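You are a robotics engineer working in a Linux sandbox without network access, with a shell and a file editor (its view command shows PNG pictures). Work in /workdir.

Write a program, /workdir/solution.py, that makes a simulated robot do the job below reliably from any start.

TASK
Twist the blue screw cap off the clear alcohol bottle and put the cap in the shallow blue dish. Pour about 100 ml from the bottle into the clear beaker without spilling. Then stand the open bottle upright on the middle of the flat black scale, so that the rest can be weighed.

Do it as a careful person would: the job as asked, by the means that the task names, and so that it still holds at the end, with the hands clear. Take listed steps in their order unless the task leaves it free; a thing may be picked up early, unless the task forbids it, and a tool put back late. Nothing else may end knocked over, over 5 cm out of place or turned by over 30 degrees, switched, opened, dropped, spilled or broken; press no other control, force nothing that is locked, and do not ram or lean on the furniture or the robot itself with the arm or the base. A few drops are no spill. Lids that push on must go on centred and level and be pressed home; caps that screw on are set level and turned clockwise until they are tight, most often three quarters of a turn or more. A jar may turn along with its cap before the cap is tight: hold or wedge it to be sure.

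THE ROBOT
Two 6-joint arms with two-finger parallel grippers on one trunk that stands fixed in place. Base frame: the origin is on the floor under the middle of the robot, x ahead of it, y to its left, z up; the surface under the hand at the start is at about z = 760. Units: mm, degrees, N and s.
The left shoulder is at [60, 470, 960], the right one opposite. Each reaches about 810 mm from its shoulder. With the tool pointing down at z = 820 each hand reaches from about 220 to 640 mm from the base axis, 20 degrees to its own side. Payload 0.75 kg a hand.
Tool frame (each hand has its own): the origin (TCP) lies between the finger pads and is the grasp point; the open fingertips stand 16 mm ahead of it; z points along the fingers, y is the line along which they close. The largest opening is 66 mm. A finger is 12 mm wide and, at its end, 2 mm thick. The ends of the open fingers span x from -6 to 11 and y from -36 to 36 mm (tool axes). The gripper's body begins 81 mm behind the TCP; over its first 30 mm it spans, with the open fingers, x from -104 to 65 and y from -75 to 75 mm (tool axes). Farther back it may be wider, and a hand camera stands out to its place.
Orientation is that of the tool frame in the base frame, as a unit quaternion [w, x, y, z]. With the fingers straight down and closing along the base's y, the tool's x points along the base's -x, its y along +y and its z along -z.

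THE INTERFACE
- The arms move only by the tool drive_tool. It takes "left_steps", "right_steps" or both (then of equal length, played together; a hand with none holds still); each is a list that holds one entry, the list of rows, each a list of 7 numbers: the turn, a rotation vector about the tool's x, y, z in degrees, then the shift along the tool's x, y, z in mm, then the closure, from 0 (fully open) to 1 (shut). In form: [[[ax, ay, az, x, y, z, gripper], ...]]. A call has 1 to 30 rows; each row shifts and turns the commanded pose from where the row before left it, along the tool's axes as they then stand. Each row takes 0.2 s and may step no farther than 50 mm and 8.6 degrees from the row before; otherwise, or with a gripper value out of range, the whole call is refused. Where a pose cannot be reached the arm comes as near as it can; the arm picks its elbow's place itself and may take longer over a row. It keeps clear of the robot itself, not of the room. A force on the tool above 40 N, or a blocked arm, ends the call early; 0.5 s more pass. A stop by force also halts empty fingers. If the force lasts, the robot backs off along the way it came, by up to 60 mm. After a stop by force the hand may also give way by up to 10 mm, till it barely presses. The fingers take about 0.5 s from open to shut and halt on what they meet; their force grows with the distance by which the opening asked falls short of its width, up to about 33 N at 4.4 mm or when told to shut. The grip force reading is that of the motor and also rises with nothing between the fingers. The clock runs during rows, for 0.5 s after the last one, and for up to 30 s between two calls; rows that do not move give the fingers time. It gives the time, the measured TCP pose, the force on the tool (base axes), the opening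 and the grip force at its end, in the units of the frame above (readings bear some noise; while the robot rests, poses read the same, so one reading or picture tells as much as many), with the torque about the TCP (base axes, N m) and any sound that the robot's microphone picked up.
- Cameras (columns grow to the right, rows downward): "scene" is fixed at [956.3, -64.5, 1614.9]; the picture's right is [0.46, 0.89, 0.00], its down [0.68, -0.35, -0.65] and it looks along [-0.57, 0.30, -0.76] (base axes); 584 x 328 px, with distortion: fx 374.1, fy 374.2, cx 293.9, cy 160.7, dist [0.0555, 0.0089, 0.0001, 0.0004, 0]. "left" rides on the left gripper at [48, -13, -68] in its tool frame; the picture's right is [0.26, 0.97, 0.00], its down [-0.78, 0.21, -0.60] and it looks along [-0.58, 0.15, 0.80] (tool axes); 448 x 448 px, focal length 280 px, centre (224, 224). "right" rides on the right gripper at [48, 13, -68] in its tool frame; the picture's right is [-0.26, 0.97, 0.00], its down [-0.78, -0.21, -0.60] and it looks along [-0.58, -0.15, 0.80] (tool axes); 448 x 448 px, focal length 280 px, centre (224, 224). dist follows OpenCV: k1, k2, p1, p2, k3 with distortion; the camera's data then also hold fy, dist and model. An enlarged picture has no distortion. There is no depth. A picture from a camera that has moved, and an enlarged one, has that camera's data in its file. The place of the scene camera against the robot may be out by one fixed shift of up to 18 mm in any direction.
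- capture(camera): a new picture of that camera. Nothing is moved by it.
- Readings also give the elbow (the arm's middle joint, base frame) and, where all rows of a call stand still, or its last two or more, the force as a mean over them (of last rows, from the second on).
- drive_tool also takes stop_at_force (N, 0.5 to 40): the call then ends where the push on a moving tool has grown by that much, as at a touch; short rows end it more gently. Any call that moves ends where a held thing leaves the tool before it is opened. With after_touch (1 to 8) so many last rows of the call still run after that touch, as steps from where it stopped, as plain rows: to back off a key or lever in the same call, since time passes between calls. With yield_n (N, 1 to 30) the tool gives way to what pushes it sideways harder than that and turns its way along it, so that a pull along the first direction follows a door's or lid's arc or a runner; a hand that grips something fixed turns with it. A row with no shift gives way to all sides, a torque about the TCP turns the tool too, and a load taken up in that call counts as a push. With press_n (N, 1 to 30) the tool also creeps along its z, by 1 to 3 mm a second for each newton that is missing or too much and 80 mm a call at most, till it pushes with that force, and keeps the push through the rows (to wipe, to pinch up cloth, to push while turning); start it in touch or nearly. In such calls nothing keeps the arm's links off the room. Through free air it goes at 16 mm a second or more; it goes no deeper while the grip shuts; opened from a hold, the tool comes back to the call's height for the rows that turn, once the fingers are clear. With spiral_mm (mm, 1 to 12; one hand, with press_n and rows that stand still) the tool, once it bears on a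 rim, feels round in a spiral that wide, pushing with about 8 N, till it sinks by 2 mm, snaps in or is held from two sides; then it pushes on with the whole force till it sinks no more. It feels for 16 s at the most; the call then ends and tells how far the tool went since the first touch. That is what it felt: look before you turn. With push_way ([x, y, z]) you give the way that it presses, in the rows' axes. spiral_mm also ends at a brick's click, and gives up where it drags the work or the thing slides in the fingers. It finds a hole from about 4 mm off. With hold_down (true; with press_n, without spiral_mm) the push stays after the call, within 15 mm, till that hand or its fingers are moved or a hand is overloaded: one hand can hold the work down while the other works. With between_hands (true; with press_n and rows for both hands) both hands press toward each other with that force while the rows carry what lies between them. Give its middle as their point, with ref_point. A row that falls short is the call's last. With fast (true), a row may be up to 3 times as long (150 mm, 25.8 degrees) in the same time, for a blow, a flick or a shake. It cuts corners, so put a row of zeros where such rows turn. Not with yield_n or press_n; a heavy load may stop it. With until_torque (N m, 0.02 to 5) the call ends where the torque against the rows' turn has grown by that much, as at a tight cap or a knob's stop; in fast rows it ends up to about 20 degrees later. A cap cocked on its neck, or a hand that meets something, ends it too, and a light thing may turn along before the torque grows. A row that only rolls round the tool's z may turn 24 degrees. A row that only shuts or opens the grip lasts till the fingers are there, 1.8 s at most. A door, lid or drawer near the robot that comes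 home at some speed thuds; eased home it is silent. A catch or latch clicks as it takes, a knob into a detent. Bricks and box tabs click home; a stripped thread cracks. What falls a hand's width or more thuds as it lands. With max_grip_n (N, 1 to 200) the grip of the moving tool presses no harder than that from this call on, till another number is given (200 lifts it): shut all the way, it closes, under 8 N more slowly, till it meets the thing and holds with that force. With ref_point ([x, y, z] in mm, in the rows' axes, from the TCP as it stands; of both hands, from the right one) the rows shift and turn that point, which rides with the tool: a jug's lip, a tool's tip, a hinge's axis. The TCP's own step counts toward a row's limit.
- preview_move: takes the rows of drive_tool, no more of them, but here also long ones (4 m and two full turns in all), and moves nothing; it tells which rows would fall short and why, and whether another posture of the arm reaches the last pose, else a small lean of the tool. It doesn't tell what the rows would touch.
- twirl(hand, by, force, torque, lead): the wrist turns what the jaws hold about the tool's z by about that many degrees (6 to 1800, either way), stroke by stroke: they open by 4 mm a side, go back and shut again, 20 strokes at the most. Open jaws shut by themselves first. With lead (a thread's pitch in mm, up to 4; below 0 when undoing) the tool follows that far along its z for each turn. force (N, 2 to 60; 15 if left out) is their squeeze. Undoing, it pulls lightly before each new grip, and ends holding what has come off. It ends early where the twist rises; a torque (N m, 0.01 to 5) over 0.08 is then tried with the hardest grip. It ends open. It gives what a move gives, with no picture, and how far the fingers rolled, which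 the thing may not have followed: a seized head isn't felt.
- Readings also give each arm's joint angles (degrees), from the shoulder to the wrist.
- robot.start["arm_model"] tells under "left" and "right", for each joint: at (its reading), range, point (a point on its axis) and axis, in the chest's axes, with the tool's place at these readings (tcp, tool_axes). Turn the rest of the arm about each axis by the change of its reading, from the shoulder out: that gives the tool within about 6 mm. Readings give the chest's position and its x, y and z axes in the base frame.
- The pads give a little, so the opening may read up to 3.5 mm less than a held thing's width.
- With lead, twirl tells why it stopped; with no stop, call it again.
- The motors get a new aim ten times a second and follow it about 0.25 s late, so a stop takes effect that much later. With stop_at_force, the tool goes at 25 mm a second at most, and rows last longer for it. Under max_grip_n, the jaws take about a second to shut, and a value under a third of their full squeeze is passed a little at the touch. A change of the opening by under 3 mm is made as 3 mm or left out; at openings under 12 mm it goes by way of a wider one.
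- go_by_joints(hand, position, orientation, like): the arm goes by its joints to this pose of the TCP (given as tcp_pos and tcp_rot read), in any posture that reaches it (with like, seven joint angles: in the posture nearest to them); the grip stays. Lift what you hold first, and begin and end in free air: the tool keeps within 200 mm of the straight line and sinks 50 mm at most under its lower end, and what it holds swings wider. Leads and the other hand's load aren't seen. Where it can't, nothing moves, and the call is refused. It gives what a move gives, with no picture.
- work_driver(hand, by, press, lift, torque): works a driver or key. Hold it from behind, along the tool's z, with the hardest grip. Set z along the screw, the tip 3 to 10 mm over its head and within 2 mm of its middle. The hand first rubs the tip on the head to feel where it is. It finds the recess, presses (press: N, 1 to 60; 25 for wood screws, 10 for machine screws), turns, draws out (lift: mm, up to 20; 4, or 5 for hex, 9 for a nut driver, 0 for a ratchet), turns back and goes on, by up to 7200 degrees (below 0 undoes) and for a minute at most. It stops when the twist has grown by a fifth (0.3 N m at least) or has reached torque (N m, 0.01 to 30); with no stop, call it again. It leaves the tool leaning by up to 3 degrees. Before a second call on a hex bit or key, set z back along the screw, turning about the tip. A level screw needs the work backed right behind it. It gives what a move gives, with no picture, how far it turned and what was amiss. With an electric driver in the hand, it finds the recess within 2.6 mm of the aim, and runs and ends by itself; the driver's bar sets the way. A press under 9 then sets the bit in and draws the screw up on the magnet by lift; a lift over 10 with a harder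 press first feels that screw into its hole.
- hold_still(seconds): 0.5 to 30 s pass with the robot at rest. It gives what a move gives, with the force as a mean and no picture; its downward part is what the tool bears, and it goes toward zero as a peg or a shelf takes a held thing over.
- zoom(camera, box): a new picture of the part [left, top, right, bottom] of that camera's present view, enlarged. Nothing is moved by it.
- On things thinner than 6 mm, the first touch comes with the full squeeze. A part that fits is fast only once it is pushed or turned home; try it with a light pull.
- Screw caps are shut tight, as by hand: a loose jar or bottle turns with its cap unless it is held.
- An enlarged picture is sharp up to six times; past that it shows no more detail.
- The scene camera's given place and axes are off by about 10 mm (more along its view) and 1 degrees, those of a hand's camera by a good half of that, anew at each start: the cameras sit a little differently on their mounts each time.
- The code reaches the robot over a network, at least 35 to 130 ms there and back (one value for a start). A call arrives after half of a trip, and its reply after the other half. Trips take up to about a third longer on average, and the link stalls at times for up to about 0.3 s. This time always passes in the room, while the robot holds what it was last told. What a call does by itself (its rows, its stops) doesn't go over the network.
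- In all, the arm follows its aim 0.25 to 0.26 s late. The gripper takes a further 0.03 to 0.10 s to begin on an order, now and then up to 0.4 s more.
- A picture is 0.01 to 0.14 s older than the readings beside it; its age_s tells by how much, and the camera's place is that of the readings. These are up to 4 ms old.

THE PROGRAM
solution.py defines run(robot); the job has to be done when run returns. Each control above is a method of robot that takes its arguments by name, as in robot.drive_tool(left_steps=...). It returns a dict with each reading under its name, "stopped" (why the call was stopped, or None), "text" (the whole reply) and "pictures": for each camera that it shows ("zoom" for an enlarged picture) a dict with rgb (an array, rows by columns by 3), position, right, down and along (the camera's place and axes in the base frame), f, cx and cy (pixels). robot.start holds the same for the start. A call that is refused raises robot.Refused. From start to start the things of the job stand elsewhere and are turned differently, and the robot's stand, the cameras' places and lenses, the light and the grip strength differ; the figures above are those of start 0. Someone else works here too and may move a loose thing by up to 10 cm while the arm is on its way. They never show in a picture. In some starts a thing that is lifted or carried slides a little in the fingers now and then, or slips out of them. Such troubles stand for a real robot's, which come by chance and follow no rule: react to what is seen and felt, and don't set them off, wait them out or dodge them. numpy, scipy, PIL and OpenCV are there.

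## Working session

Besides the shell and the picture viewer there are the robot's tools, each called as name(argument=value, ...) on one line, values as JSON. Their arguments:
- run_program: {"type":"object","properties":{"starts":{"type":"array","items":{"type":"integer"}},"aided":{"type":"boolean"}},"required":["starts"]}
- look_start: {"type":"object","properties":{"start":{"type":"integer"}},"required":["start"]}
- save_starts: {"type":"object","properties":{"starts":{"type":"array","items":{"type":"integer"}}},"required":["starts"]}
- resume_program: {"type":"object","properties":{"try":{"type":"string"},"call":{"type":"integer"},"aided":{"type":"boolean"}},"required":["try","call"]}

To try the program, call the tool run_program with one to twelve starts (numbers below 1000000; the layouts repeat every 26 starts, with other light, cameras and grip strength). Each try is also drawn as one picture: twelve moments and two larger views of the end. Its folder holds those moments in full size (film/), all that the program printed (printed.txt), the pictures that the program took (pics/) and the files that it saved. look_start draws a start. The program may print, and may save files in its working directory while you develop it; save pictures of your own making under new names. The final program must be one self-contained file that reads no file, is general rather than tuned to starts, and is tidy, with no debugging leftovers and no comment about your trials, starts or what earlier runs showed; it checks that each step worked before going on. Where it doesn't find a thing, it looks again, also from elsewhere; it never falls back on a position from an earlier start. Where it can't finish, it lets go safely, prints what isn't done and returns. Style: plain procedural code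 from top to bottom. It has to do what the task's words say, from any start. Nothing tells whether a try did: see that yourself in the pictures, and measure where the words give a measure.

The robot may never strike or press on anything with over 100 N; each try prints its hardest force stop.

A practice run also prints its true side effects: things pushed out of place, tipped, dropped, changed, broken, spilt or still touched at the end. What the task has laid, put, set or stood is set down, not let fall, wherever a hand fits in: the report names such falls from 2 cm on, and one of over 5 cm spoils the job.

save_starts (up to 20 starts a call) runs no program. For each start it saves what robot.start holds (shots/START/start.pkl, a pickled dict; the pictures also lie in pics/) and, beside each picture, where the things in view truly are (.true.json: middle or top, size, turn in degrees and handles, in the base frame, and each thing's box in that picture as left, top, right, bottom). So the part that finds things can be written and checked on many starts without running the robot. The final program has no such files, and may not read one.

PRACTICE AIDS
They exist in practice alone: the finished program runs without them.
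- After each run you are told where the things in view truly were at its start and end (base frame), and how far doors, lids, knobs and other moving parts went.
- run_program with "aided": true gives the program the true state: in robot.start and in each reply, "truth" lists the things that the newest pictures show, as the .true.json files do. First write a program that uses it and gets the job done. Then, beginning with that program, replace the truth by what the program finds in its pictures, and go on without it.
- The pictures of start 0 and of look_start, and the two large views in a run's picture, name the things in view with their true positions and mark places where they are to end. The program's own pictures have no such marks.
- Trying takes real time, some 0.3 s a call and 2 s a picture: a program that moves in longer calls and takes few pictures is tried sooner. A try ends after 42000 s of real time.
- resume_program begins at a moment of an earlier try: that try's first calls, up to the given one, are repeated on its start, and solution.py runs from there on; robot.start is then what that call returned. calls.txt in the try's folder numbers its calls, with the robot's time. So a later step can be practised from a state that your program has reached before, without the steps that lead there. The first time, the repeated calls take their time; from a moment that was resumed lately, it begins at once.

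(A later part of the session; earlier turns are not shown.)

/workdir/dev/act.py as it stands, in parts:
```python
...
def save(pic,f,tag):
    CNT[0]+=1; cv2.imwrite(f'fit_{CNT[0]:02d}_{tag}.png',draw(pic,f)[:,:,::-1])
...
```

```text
truly, at the start (base frame, mm): alcohol bottle middle [387.0, 130.0, 854.0], turned -51.0 degrees; spare dish top [558.0, 70.0, 764.0], turned -90.0 degrees; lab beaker middle [538.0, -68.0, 807.0], turned -90.0 degrees; bench scale pan top [381.0, -20.0, 778.0], turned -90.0 degrees; lid middle [387.0, 130.0, 943.0], turned -51.0 degrees; bench scale tare button middle [277.0, -75.0, 779.0], slid to -0.0 (shut 0.0, open 2.0); bench scale middle [363.0, -20.0, 769.0], turned -90.0 degrees; count button middle [253.0, 198.0, 810.0], slid to -0.0 (shut 0.0, open 6.0); zero button middle [253.0, 158.0, 808.0], slid to -0.0 (shut 0.0, open 4.0); test button middle [430.0, 335.0, 828.0], slid to -0.0 (shut 0.0, open 4.0); greased lens barrel middle [442.0, -370.0, 872.0], turned -136.0 degrees; lens cleaning brush middle [500.0, -175.0, 776.0], turned 2.0 degrees; greased lens barrel middle [487.0, -360.0, 872.0], turned 155.0 degrees; greased lens barrel middle [452.0, -414.0, 872.0], turned -128.0 degrees; tester hood middle [536.0, 390.0, 862.0], turned to -0.0 degrees (shut 0.0, open 100.0); greased lens barrel middle [497.0, -404.0, 872.0], turned -67.0 degrees
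truly, at the end (base frame, mm): alcohol bottle middle [384.0, -18.0, 872.0], turned -74.0 degrees; spare dish top [558.0, 70.0, 764.0], turned -90.0 degrees; lab beaker middle [538.0, -68.0, 807.0], turned -90.0 degrees; bench scale pan top [381.0, -20.0, 778.0], turned -90.0 degrees; greased lens barrel middle [462.0, -458.0, 872.0], turned -8.0 degrees; greased lens barrel middle [472.0, -502.0, 872.0], turned -137.0 degrees; greased lens barrel middle [452.0, -414.0, 872.0], turned -128.0 degrees; top blister tray middle [412.0, -446.0, 862.0], turned -77.0 degrees; greased lens barrel middle [507.0, -448.0, 872.0], turned -133.0 degrees; greased lens barrel middle [442.0, -370.0, 872.0], turned -136.0 degrees; greased lens barrel middle [517.0, -492.0, 872.0], turned 8.0 degrees; greased lens barrel middle [497.0, -404.0, 872.0], turned -67.0 degrees; stacked blister tray middle [412.0, -446.0, 842.0], turned -77.0 degrees; greased lens barrel middle [487.0, -360.0, 872.0], turned 155.0 degrees; stacked blister tray middle [412.0, -446.0, 822.0], turned -77.0 degrees; tester hood middle [536.0, 390.0, 862.0], turned to -0.0 degrees (shut 0.0, open 100.0)
truly, parts that move: bench scale tare button slides from 0 (shut) to 2 (open) mm: -0 at the start, -0 to -0 on the way, -0 at the end; count button slides from 0 (shut) to 6 (open) mm: -0 at the start, -0 to -0 on the way, -0 at the end; zero button slides from 0 (shut) to 4 (open) mm: -0 at the start, -0 to -0 on the way, -0 at the end; test button slides from 0 (shut) to 4 (open) mm: -0 at the start, -0 to -0 on the way, -0 at the end; tester hood turns from 0 (shut) to 100 (open) degrees: -0 at the start, -0 to -0 on the way, -0 at the end; tester power switch turns from 0 (shut) to 24 (open) degrees: 0 at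 the start, 0 to 0 on the way, 0 at the end; alcohol pump slides from 0 (shut) to 13 (open) mm: -0 at the start, -0 to -0 on the way, -0 at the end; grease pump slides from 0 (shut) to 13 (open) mm: -0 at the start, -0 to -0 on the way, -0 at the end
About 98 ml are in the beaker.
Done.

start 256: the program ran to its end; ended at 251 s after 220 calls; force stops 0; side effects: none; picture: runs/050_start256/film.png
truly, at the start (base frame, mm): alcohol bottle middle [386.0, 121.0, 854.0], turned 68.0 degrees; spare dish top [568.0, 20.0, 764.0], turned -90.0 degrees; lab beaker middle [548.0, -118.0, 807.0], turned -90.0 degrees; bench scale pan top [391.0, -70.0, 778.0], turned -90.0 degrees; lid middle [386.0, 121.0, 943.0], turned 68.0 degrees; count button middle [253.0, 148.0, 810.0], slid to -0.0 (shut 0.0, open 6.0); zero button middle [253.0, 108.0, 808.0], slid to -0.0 (shut 0.0, open 4.0); bench scale tare button middle [287.0, -125.0, 779.0], slid to -0.0 (shut 0.0, open 2.0); test button middle [430.0, 285.0, 828.0], slid to -0.0 (shut 0.0, open 4.0); bench scale middle [373.0, -70.0, 769.0], turned -90.0 degrees; tester hood middle [536.0, 340.0, 862.0], turned to -0.0 degrees (shut 0.0, open 100.0); tester power switch middle [430.0, 400.0, 825.0], turned to 0.0 degrees (shut 0.0, open 24.0); lens cleaning brush middle [500.0, -225.0, 776.0], turned 2.0 degrees; spare blue dish middle [568.0, 20.0, 772.0], turned -90.0 degrees; greased lens barrel middle [487.0, -410.0, 872.0], turned 155.0 degrees; alcohol pump middle [704.0, 80.0, 918.0], slid to -0.0 (shut 0.0, open 13.0)
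truly, at the end (base frame, mm): alcohol bottle middle [391.0, -69.0, 872.0], turned 42.0 degrees; spare dish top [568.0, 20.0, 764.0], turned -90.0 degrees; lab beaker middle [548.0, -118.0, 807.0], turned -90.0 degrees; greased lens barrel middle [452.0, -464.0, 872.0], turned -128.0 degrees; greased lens barrel middle [442.0, -420.0, 872.0], turned -136.0 degrees; greased lens barrel middle [462.0, -508.0, 872.0], turned -8.0 degrees; top blister tray middle [412.0, -496.0, 862.0], turned -77.0 degrees; greased lens barrel middle [497.0, -454.0, 872.0], turned -67.0 degrees; greased lens barrel middle [487.0, -410.0, 872.0], turned 155.0 degrees; greased lens barrel middle [507.0, -498.0, 872.0], turned -133.0 degrees; greased lens barrel middle [472.0, -552.0, 872.0], turned -137.0 degrees; stacked blister tray middle [412.0, -496.0, 842.0], turned -77.0 degrees; greased lens barrel middle [517.0, -542.0, 872.0], turned 8.0 degrees; stacked blister tray middle [412.0, -496.0, 822.0], turned -77.0 degrees; tester power switch middle [430.0, 400.0, 825.0], turned to 0.0 degrees (shut 0.0, open 24.0); tester hood middle [536.0, 340.0, 862.0], turned to -0.0 degrees (shut 0.0, open 100.0)
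truly, parts that move: count button slides from 0 (shut) to 6 (open) mm: -0 at the start, -0 to -0 on the way, -0 at the end; zero button slides from 0 (shut) to 4 (open) mm: -0 at the start, -0 to -0 on the way, -0 at the end; bench scale tare button slides from 0 (shut) to 2 (open) mm: -0 at the start, -0 to -0 on the way, -0 at the end; test button slides from 0 (shut) to 4 (open) mm: -0 at the start, -0 to -0 on the way, -0 at the end; tester hood turns from 0 (shut) to 100 (open) degrees: -0 at the start, -0 to -0 on the way, -0 at the end; tester power switch turns from 0 (shut) to 24 (open) degrees: 0 at the start, 0 to 0 on the way, 0 at the end; alcohol pump slides from 0 (shut) to 13 (open) mm: -0 at the start, -0 to -0 on the way, -0 at the end; grease pump slides from 0 (shut) to 13 (open) mm: -0 at the start, -0 to -0 on the way, -0 at the end
About 94 ml are in the beaker.
Done.
```

```bash
cd /workdir && cmp solution.py runs/050_start256/solution.py && echo same; python3 - <<'E'
import glob
from PIL import Image, ImageDraw
ds=sorted(glob.glob('runs/050_start*'))
W=Image.new('RGB',(448*4,448*3))
for j,d in enumerate(ds):
    f=sorted(glob.glob(d+'/pics/*_zoom.png'))[-2]
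    im=Image.open(f).convert('RGB').resize((448,448)); ImageDraw.Draw(im).text((3,3),d[-3:],fill=(255,255,0))
    W.paste(im,((j%4)*448,(j//4)*448))
W.save('/tmp/last.png')
W=Image.new('RGB',(400*4,300*3))
for j,d in enumerate(ds):
    im=Image.open(sorted(glob.glob(d+'/film/*.png'))[-1]).convert('RGB'); w,h=im.size
    im=im.crop((int(w*.22),int(h*.25),int(w*.8),h)).resize((400,300),Image.LANCZOS); ImageDraw.Draw(im).text((3,3),d[-3:],fill=(255,255,0))
    W.paste(im,((j%4)*400,(j//4)*300))
W.save('/tmp/ends.png')
E
```

```text
same
```

View /tmp/last.png

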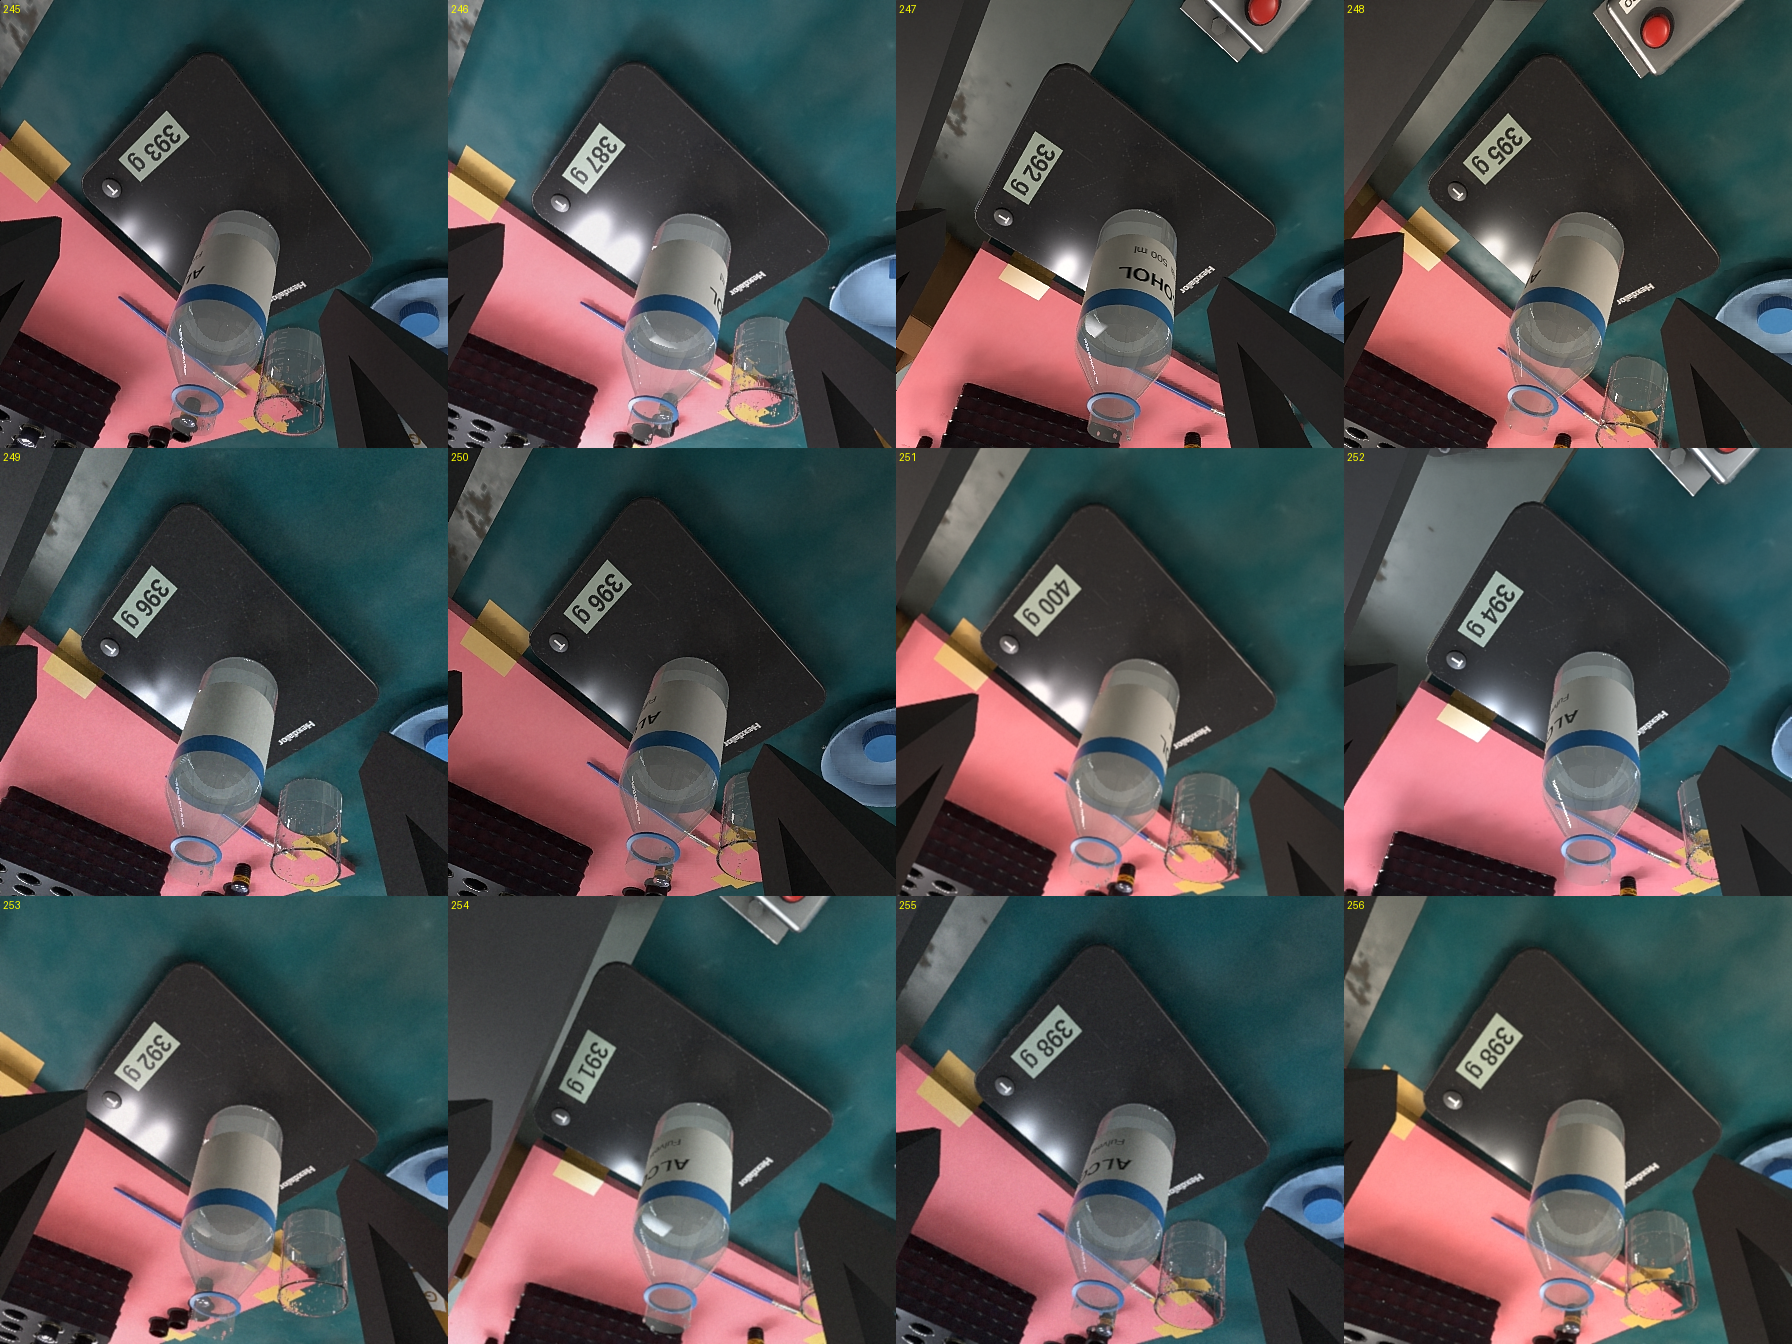

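View /tmp/ends.png

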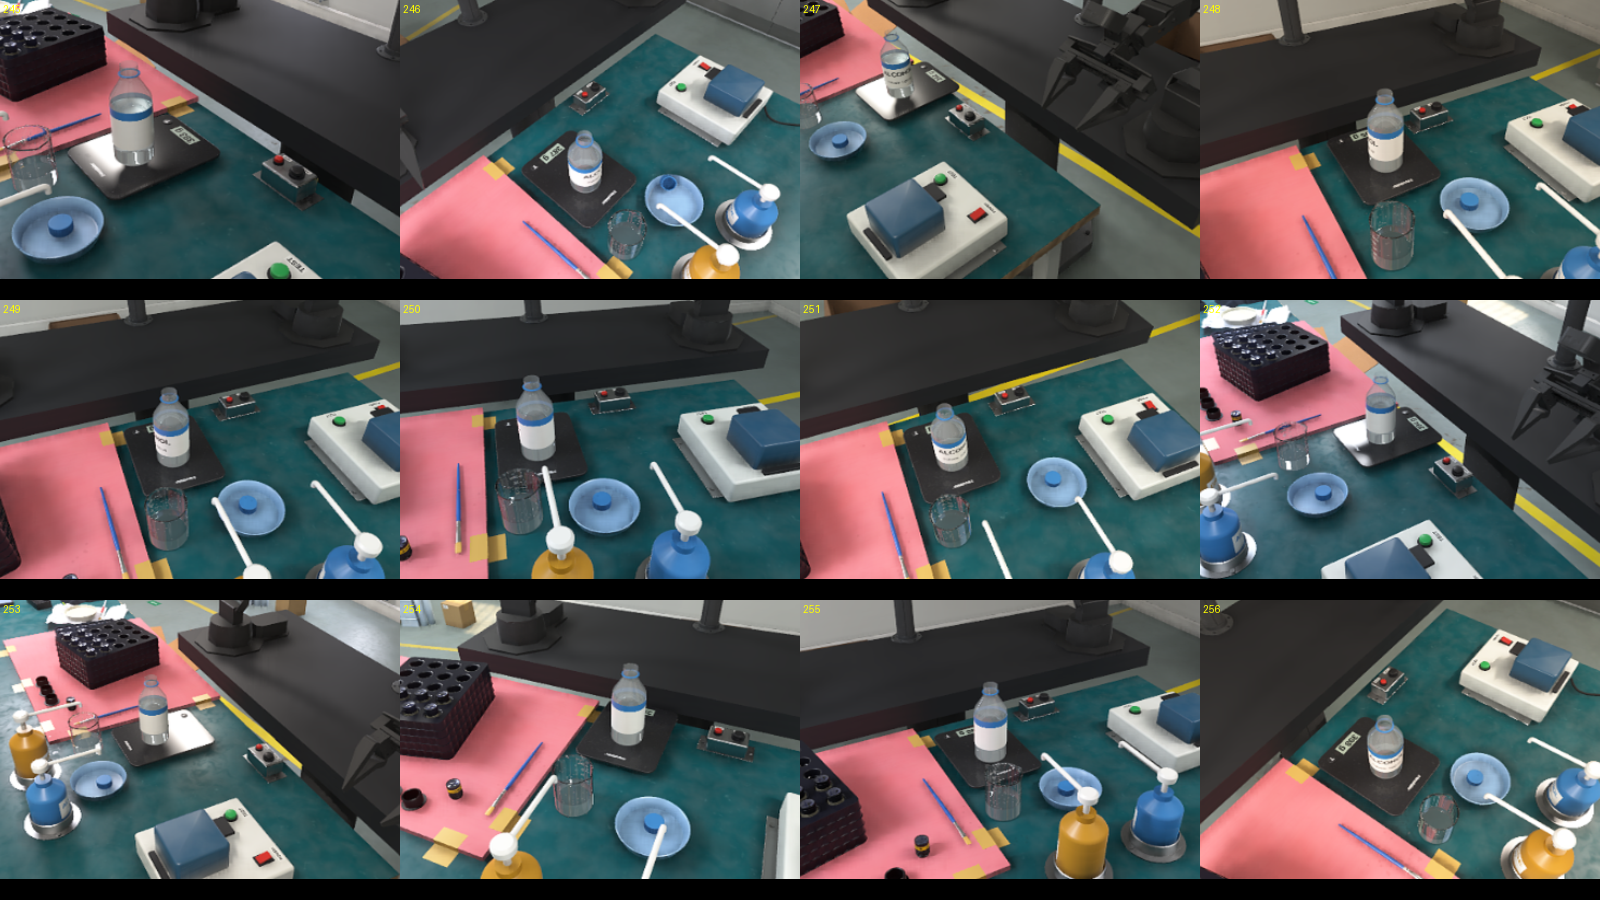

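```bash
cd /workdir && ls runs/050_start246/pics/*.png | sed 's/.*\///' | tr '\n' ' '; echo; sed -n 95,150p runs/050_start246/calls.txt | cut -c1-80 | tr '\n' ';'; python3 - <<'E'
import glob,os
from PIL import Image, ImageDraw
fs=sorted(glob.glob('/workdir/runs/050_start246/pics/*.png'))
fs=[f for f in fs if 112<=int(os.path.basename(f)[:3])<=165][:15]
W=Image.new('RGB',(330*5,330*3))
for j,f in enumerate(fs):
    im=Image.open(f).convert('RGB').resize((330,330)); ImageDraw.Draw(im).text((3,3),os.path.basename(f),fill=(255,255,0))
    W.paste(im,((j%5)*330,(j//5)*330))
W.save('/tmp/c246.png')
E
```

```text
000_left.png 000_right.png 000_scene.png 002_right.png 004_left.png 006_zoom.png 007_zoom.png 008_zoom.png 009_zoom.png 010_zoom.png 011_zoom.png 014_zoom.png 015_zoom.png 016_zoom.png 017_zoom.png 018_zoom.png 019_zoom.png 020_zoom.png 023_zoom.png 024_zoom.png 025_zoom.png 026_zoom.png 027_zoom.png 028_zoom.png 029_zoom.png 032_zoom.png 033_zoom.png 034_zoom.png 035_zoom.png 037_zoom.png 038_zoom.png 039_zoom.png 042_zoom.png 045_zoom.png 047_left.png 049_left.png 052_left.png 062_right.png 064_right.png 068_right.png 070_right.png 081_zoom.png 083_left.png 086_left.png 090_left.png 100_left.png 114_zoom.png 123_zoom.png 125_left.png 128_left.png 131_left.png 142_zoom.png 143_zoom.png 145_zoom.png 147_zoom.png 150_zoom.png 152_zoom.png 154_zoom.png 155_zoom.png 159_zoom.png 161_zoom.png 163_zoom.png 166_zoom.png 168_zoom.png 170_zoom.png 172_zoom.png 174_zoom.png 177_zoom.png 179_zoom.png 181_zoom.png 183_zoom.png 185_zoom.png 187_zoom.png 189_zoom.png 191_zoom.png 193_zoom.png 195_zoom.png 197_zoom.png 200_zoom.png 202_zoom.png 204_zoom.png 206_zoom.png 208_zoom.png 210_zoom.png 212_zoom.png 214_zoom.png 216_zoom.png 218_zoom.png 220_zoom.png 222_zoom.png 225_zoom.png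 228_zoom.png 230_zoom.png 232_zoom.png 235_zoom.png 238_zoom.png 241_zoom.png 243_zoom.png 245_zoom.png 251_zoom.png 252_zoom.png 254_zoom.png 256_zoom.png 257_zoom.png 268_zoom.png 269_zoom.png 
95 145.2 s drive_tool;96 147.8 s drive_tool;97 148.6 s go_by_joints;98 149.5 s go_by_joints;99 151.4 s go_by_joints;100 151.5 s zoom;101 154.9 s drive_tool;102 155.1 s capture;103 157.3 s drive_tool;104 157.4 s capture;105 159.4 s drive_tool;106 161.0 s drive_tool;107 161.1 s capture;108 163.3 s drive_tool;109 164.8 s drive_tool;110 165.8 s drive_tool;111 167.8 s drive_tool;112 169.4 s drive_tool;113 173.0 s drive_tool;114 174.9 s drive_tool;115 176.8 s go_by_joints;116 176.9 s zoom;117 177.3 s zoom;118 178.3 s go_by_joints;119 178.4 s zoom;120 181.3 s drive_tool;121 181.4 s zoom;122 185.5 s drive_tool;123 185.6 s zoom;124 189.6 s drive_tool;125 189.7 s zoom;126 191.8 s drive_tool;127 191.9 s zoom;128 192.3 s zoom;129 193.9 s drive_tool;130 195.5 s hold_still;131 195.6 s zoom;132 197.3 s hold_still;133 197.4 s zoom;134 199.1 s hold_still;135 199.2 s zoom;136 200.1 s drive_tool;137 200.9 s drive_tool;138 201.0 s zoom;139 201.9 s drive_tool;140 202.0 s zoom;141 202.9 s drive_tool;142 203.0 s zoom;143 203.9 s drive_tool;144 204.0 s zoom;145 204.9 s drive_tool;146 205.0 s zoom;147 205.9 s drive_tool;148 206.0 s zoom;149 206.9 s drive_tool;150 207.1 s zoom;
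```

View /tmp/c246.png

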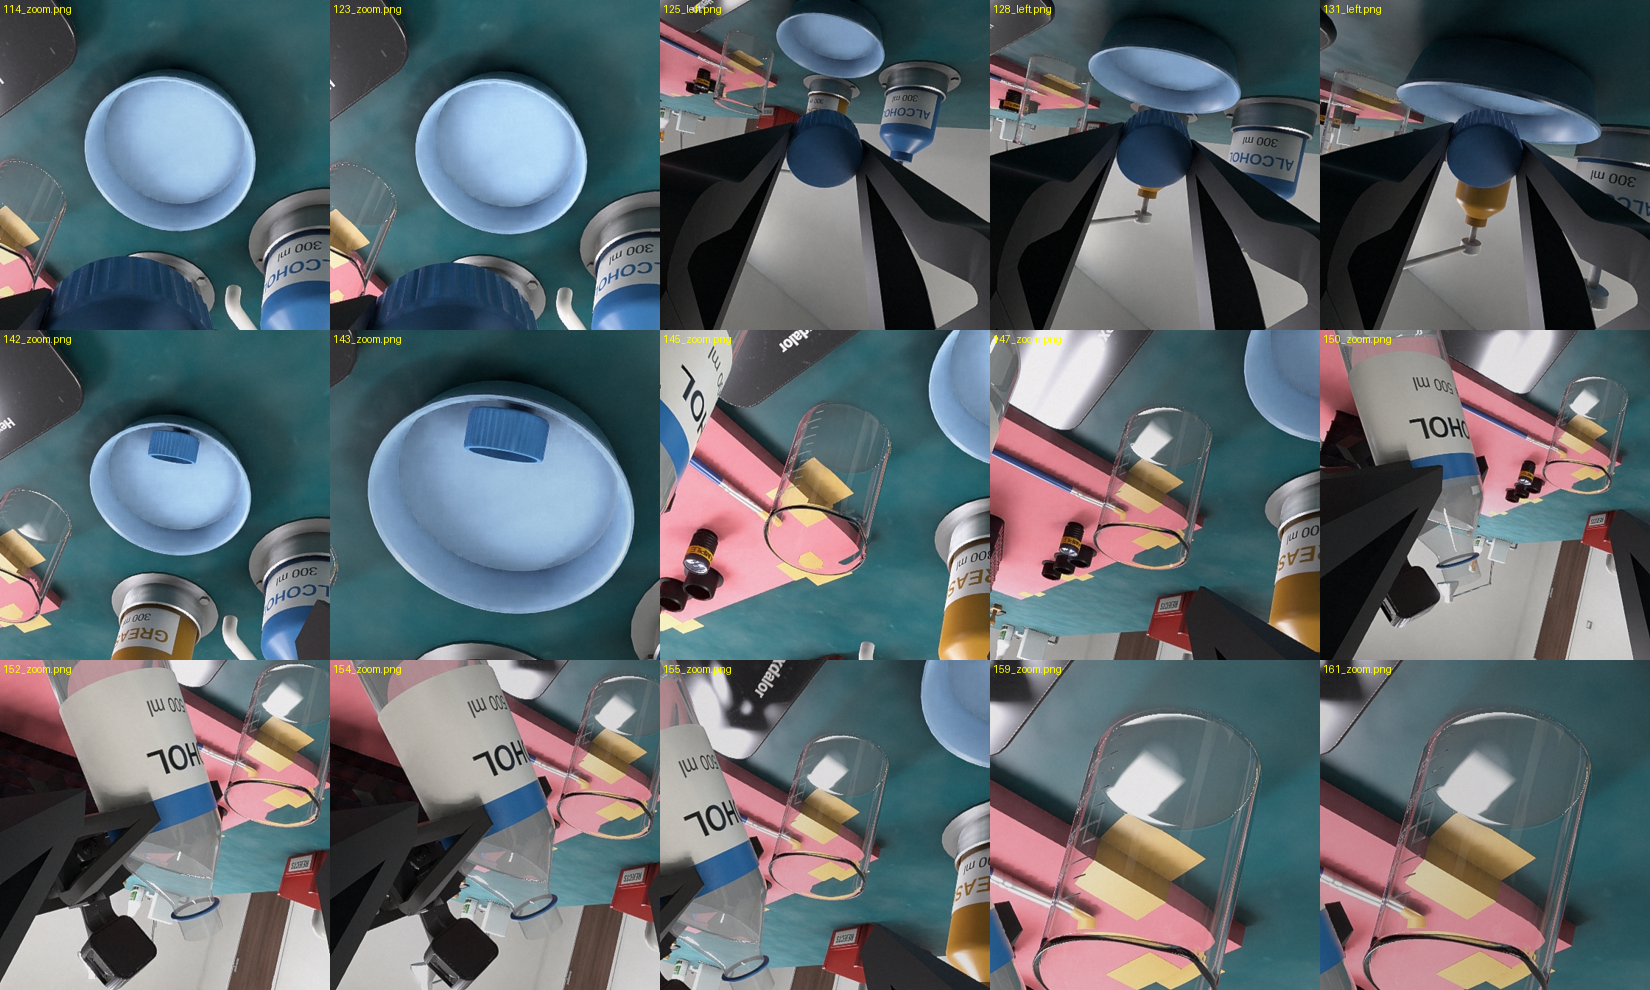

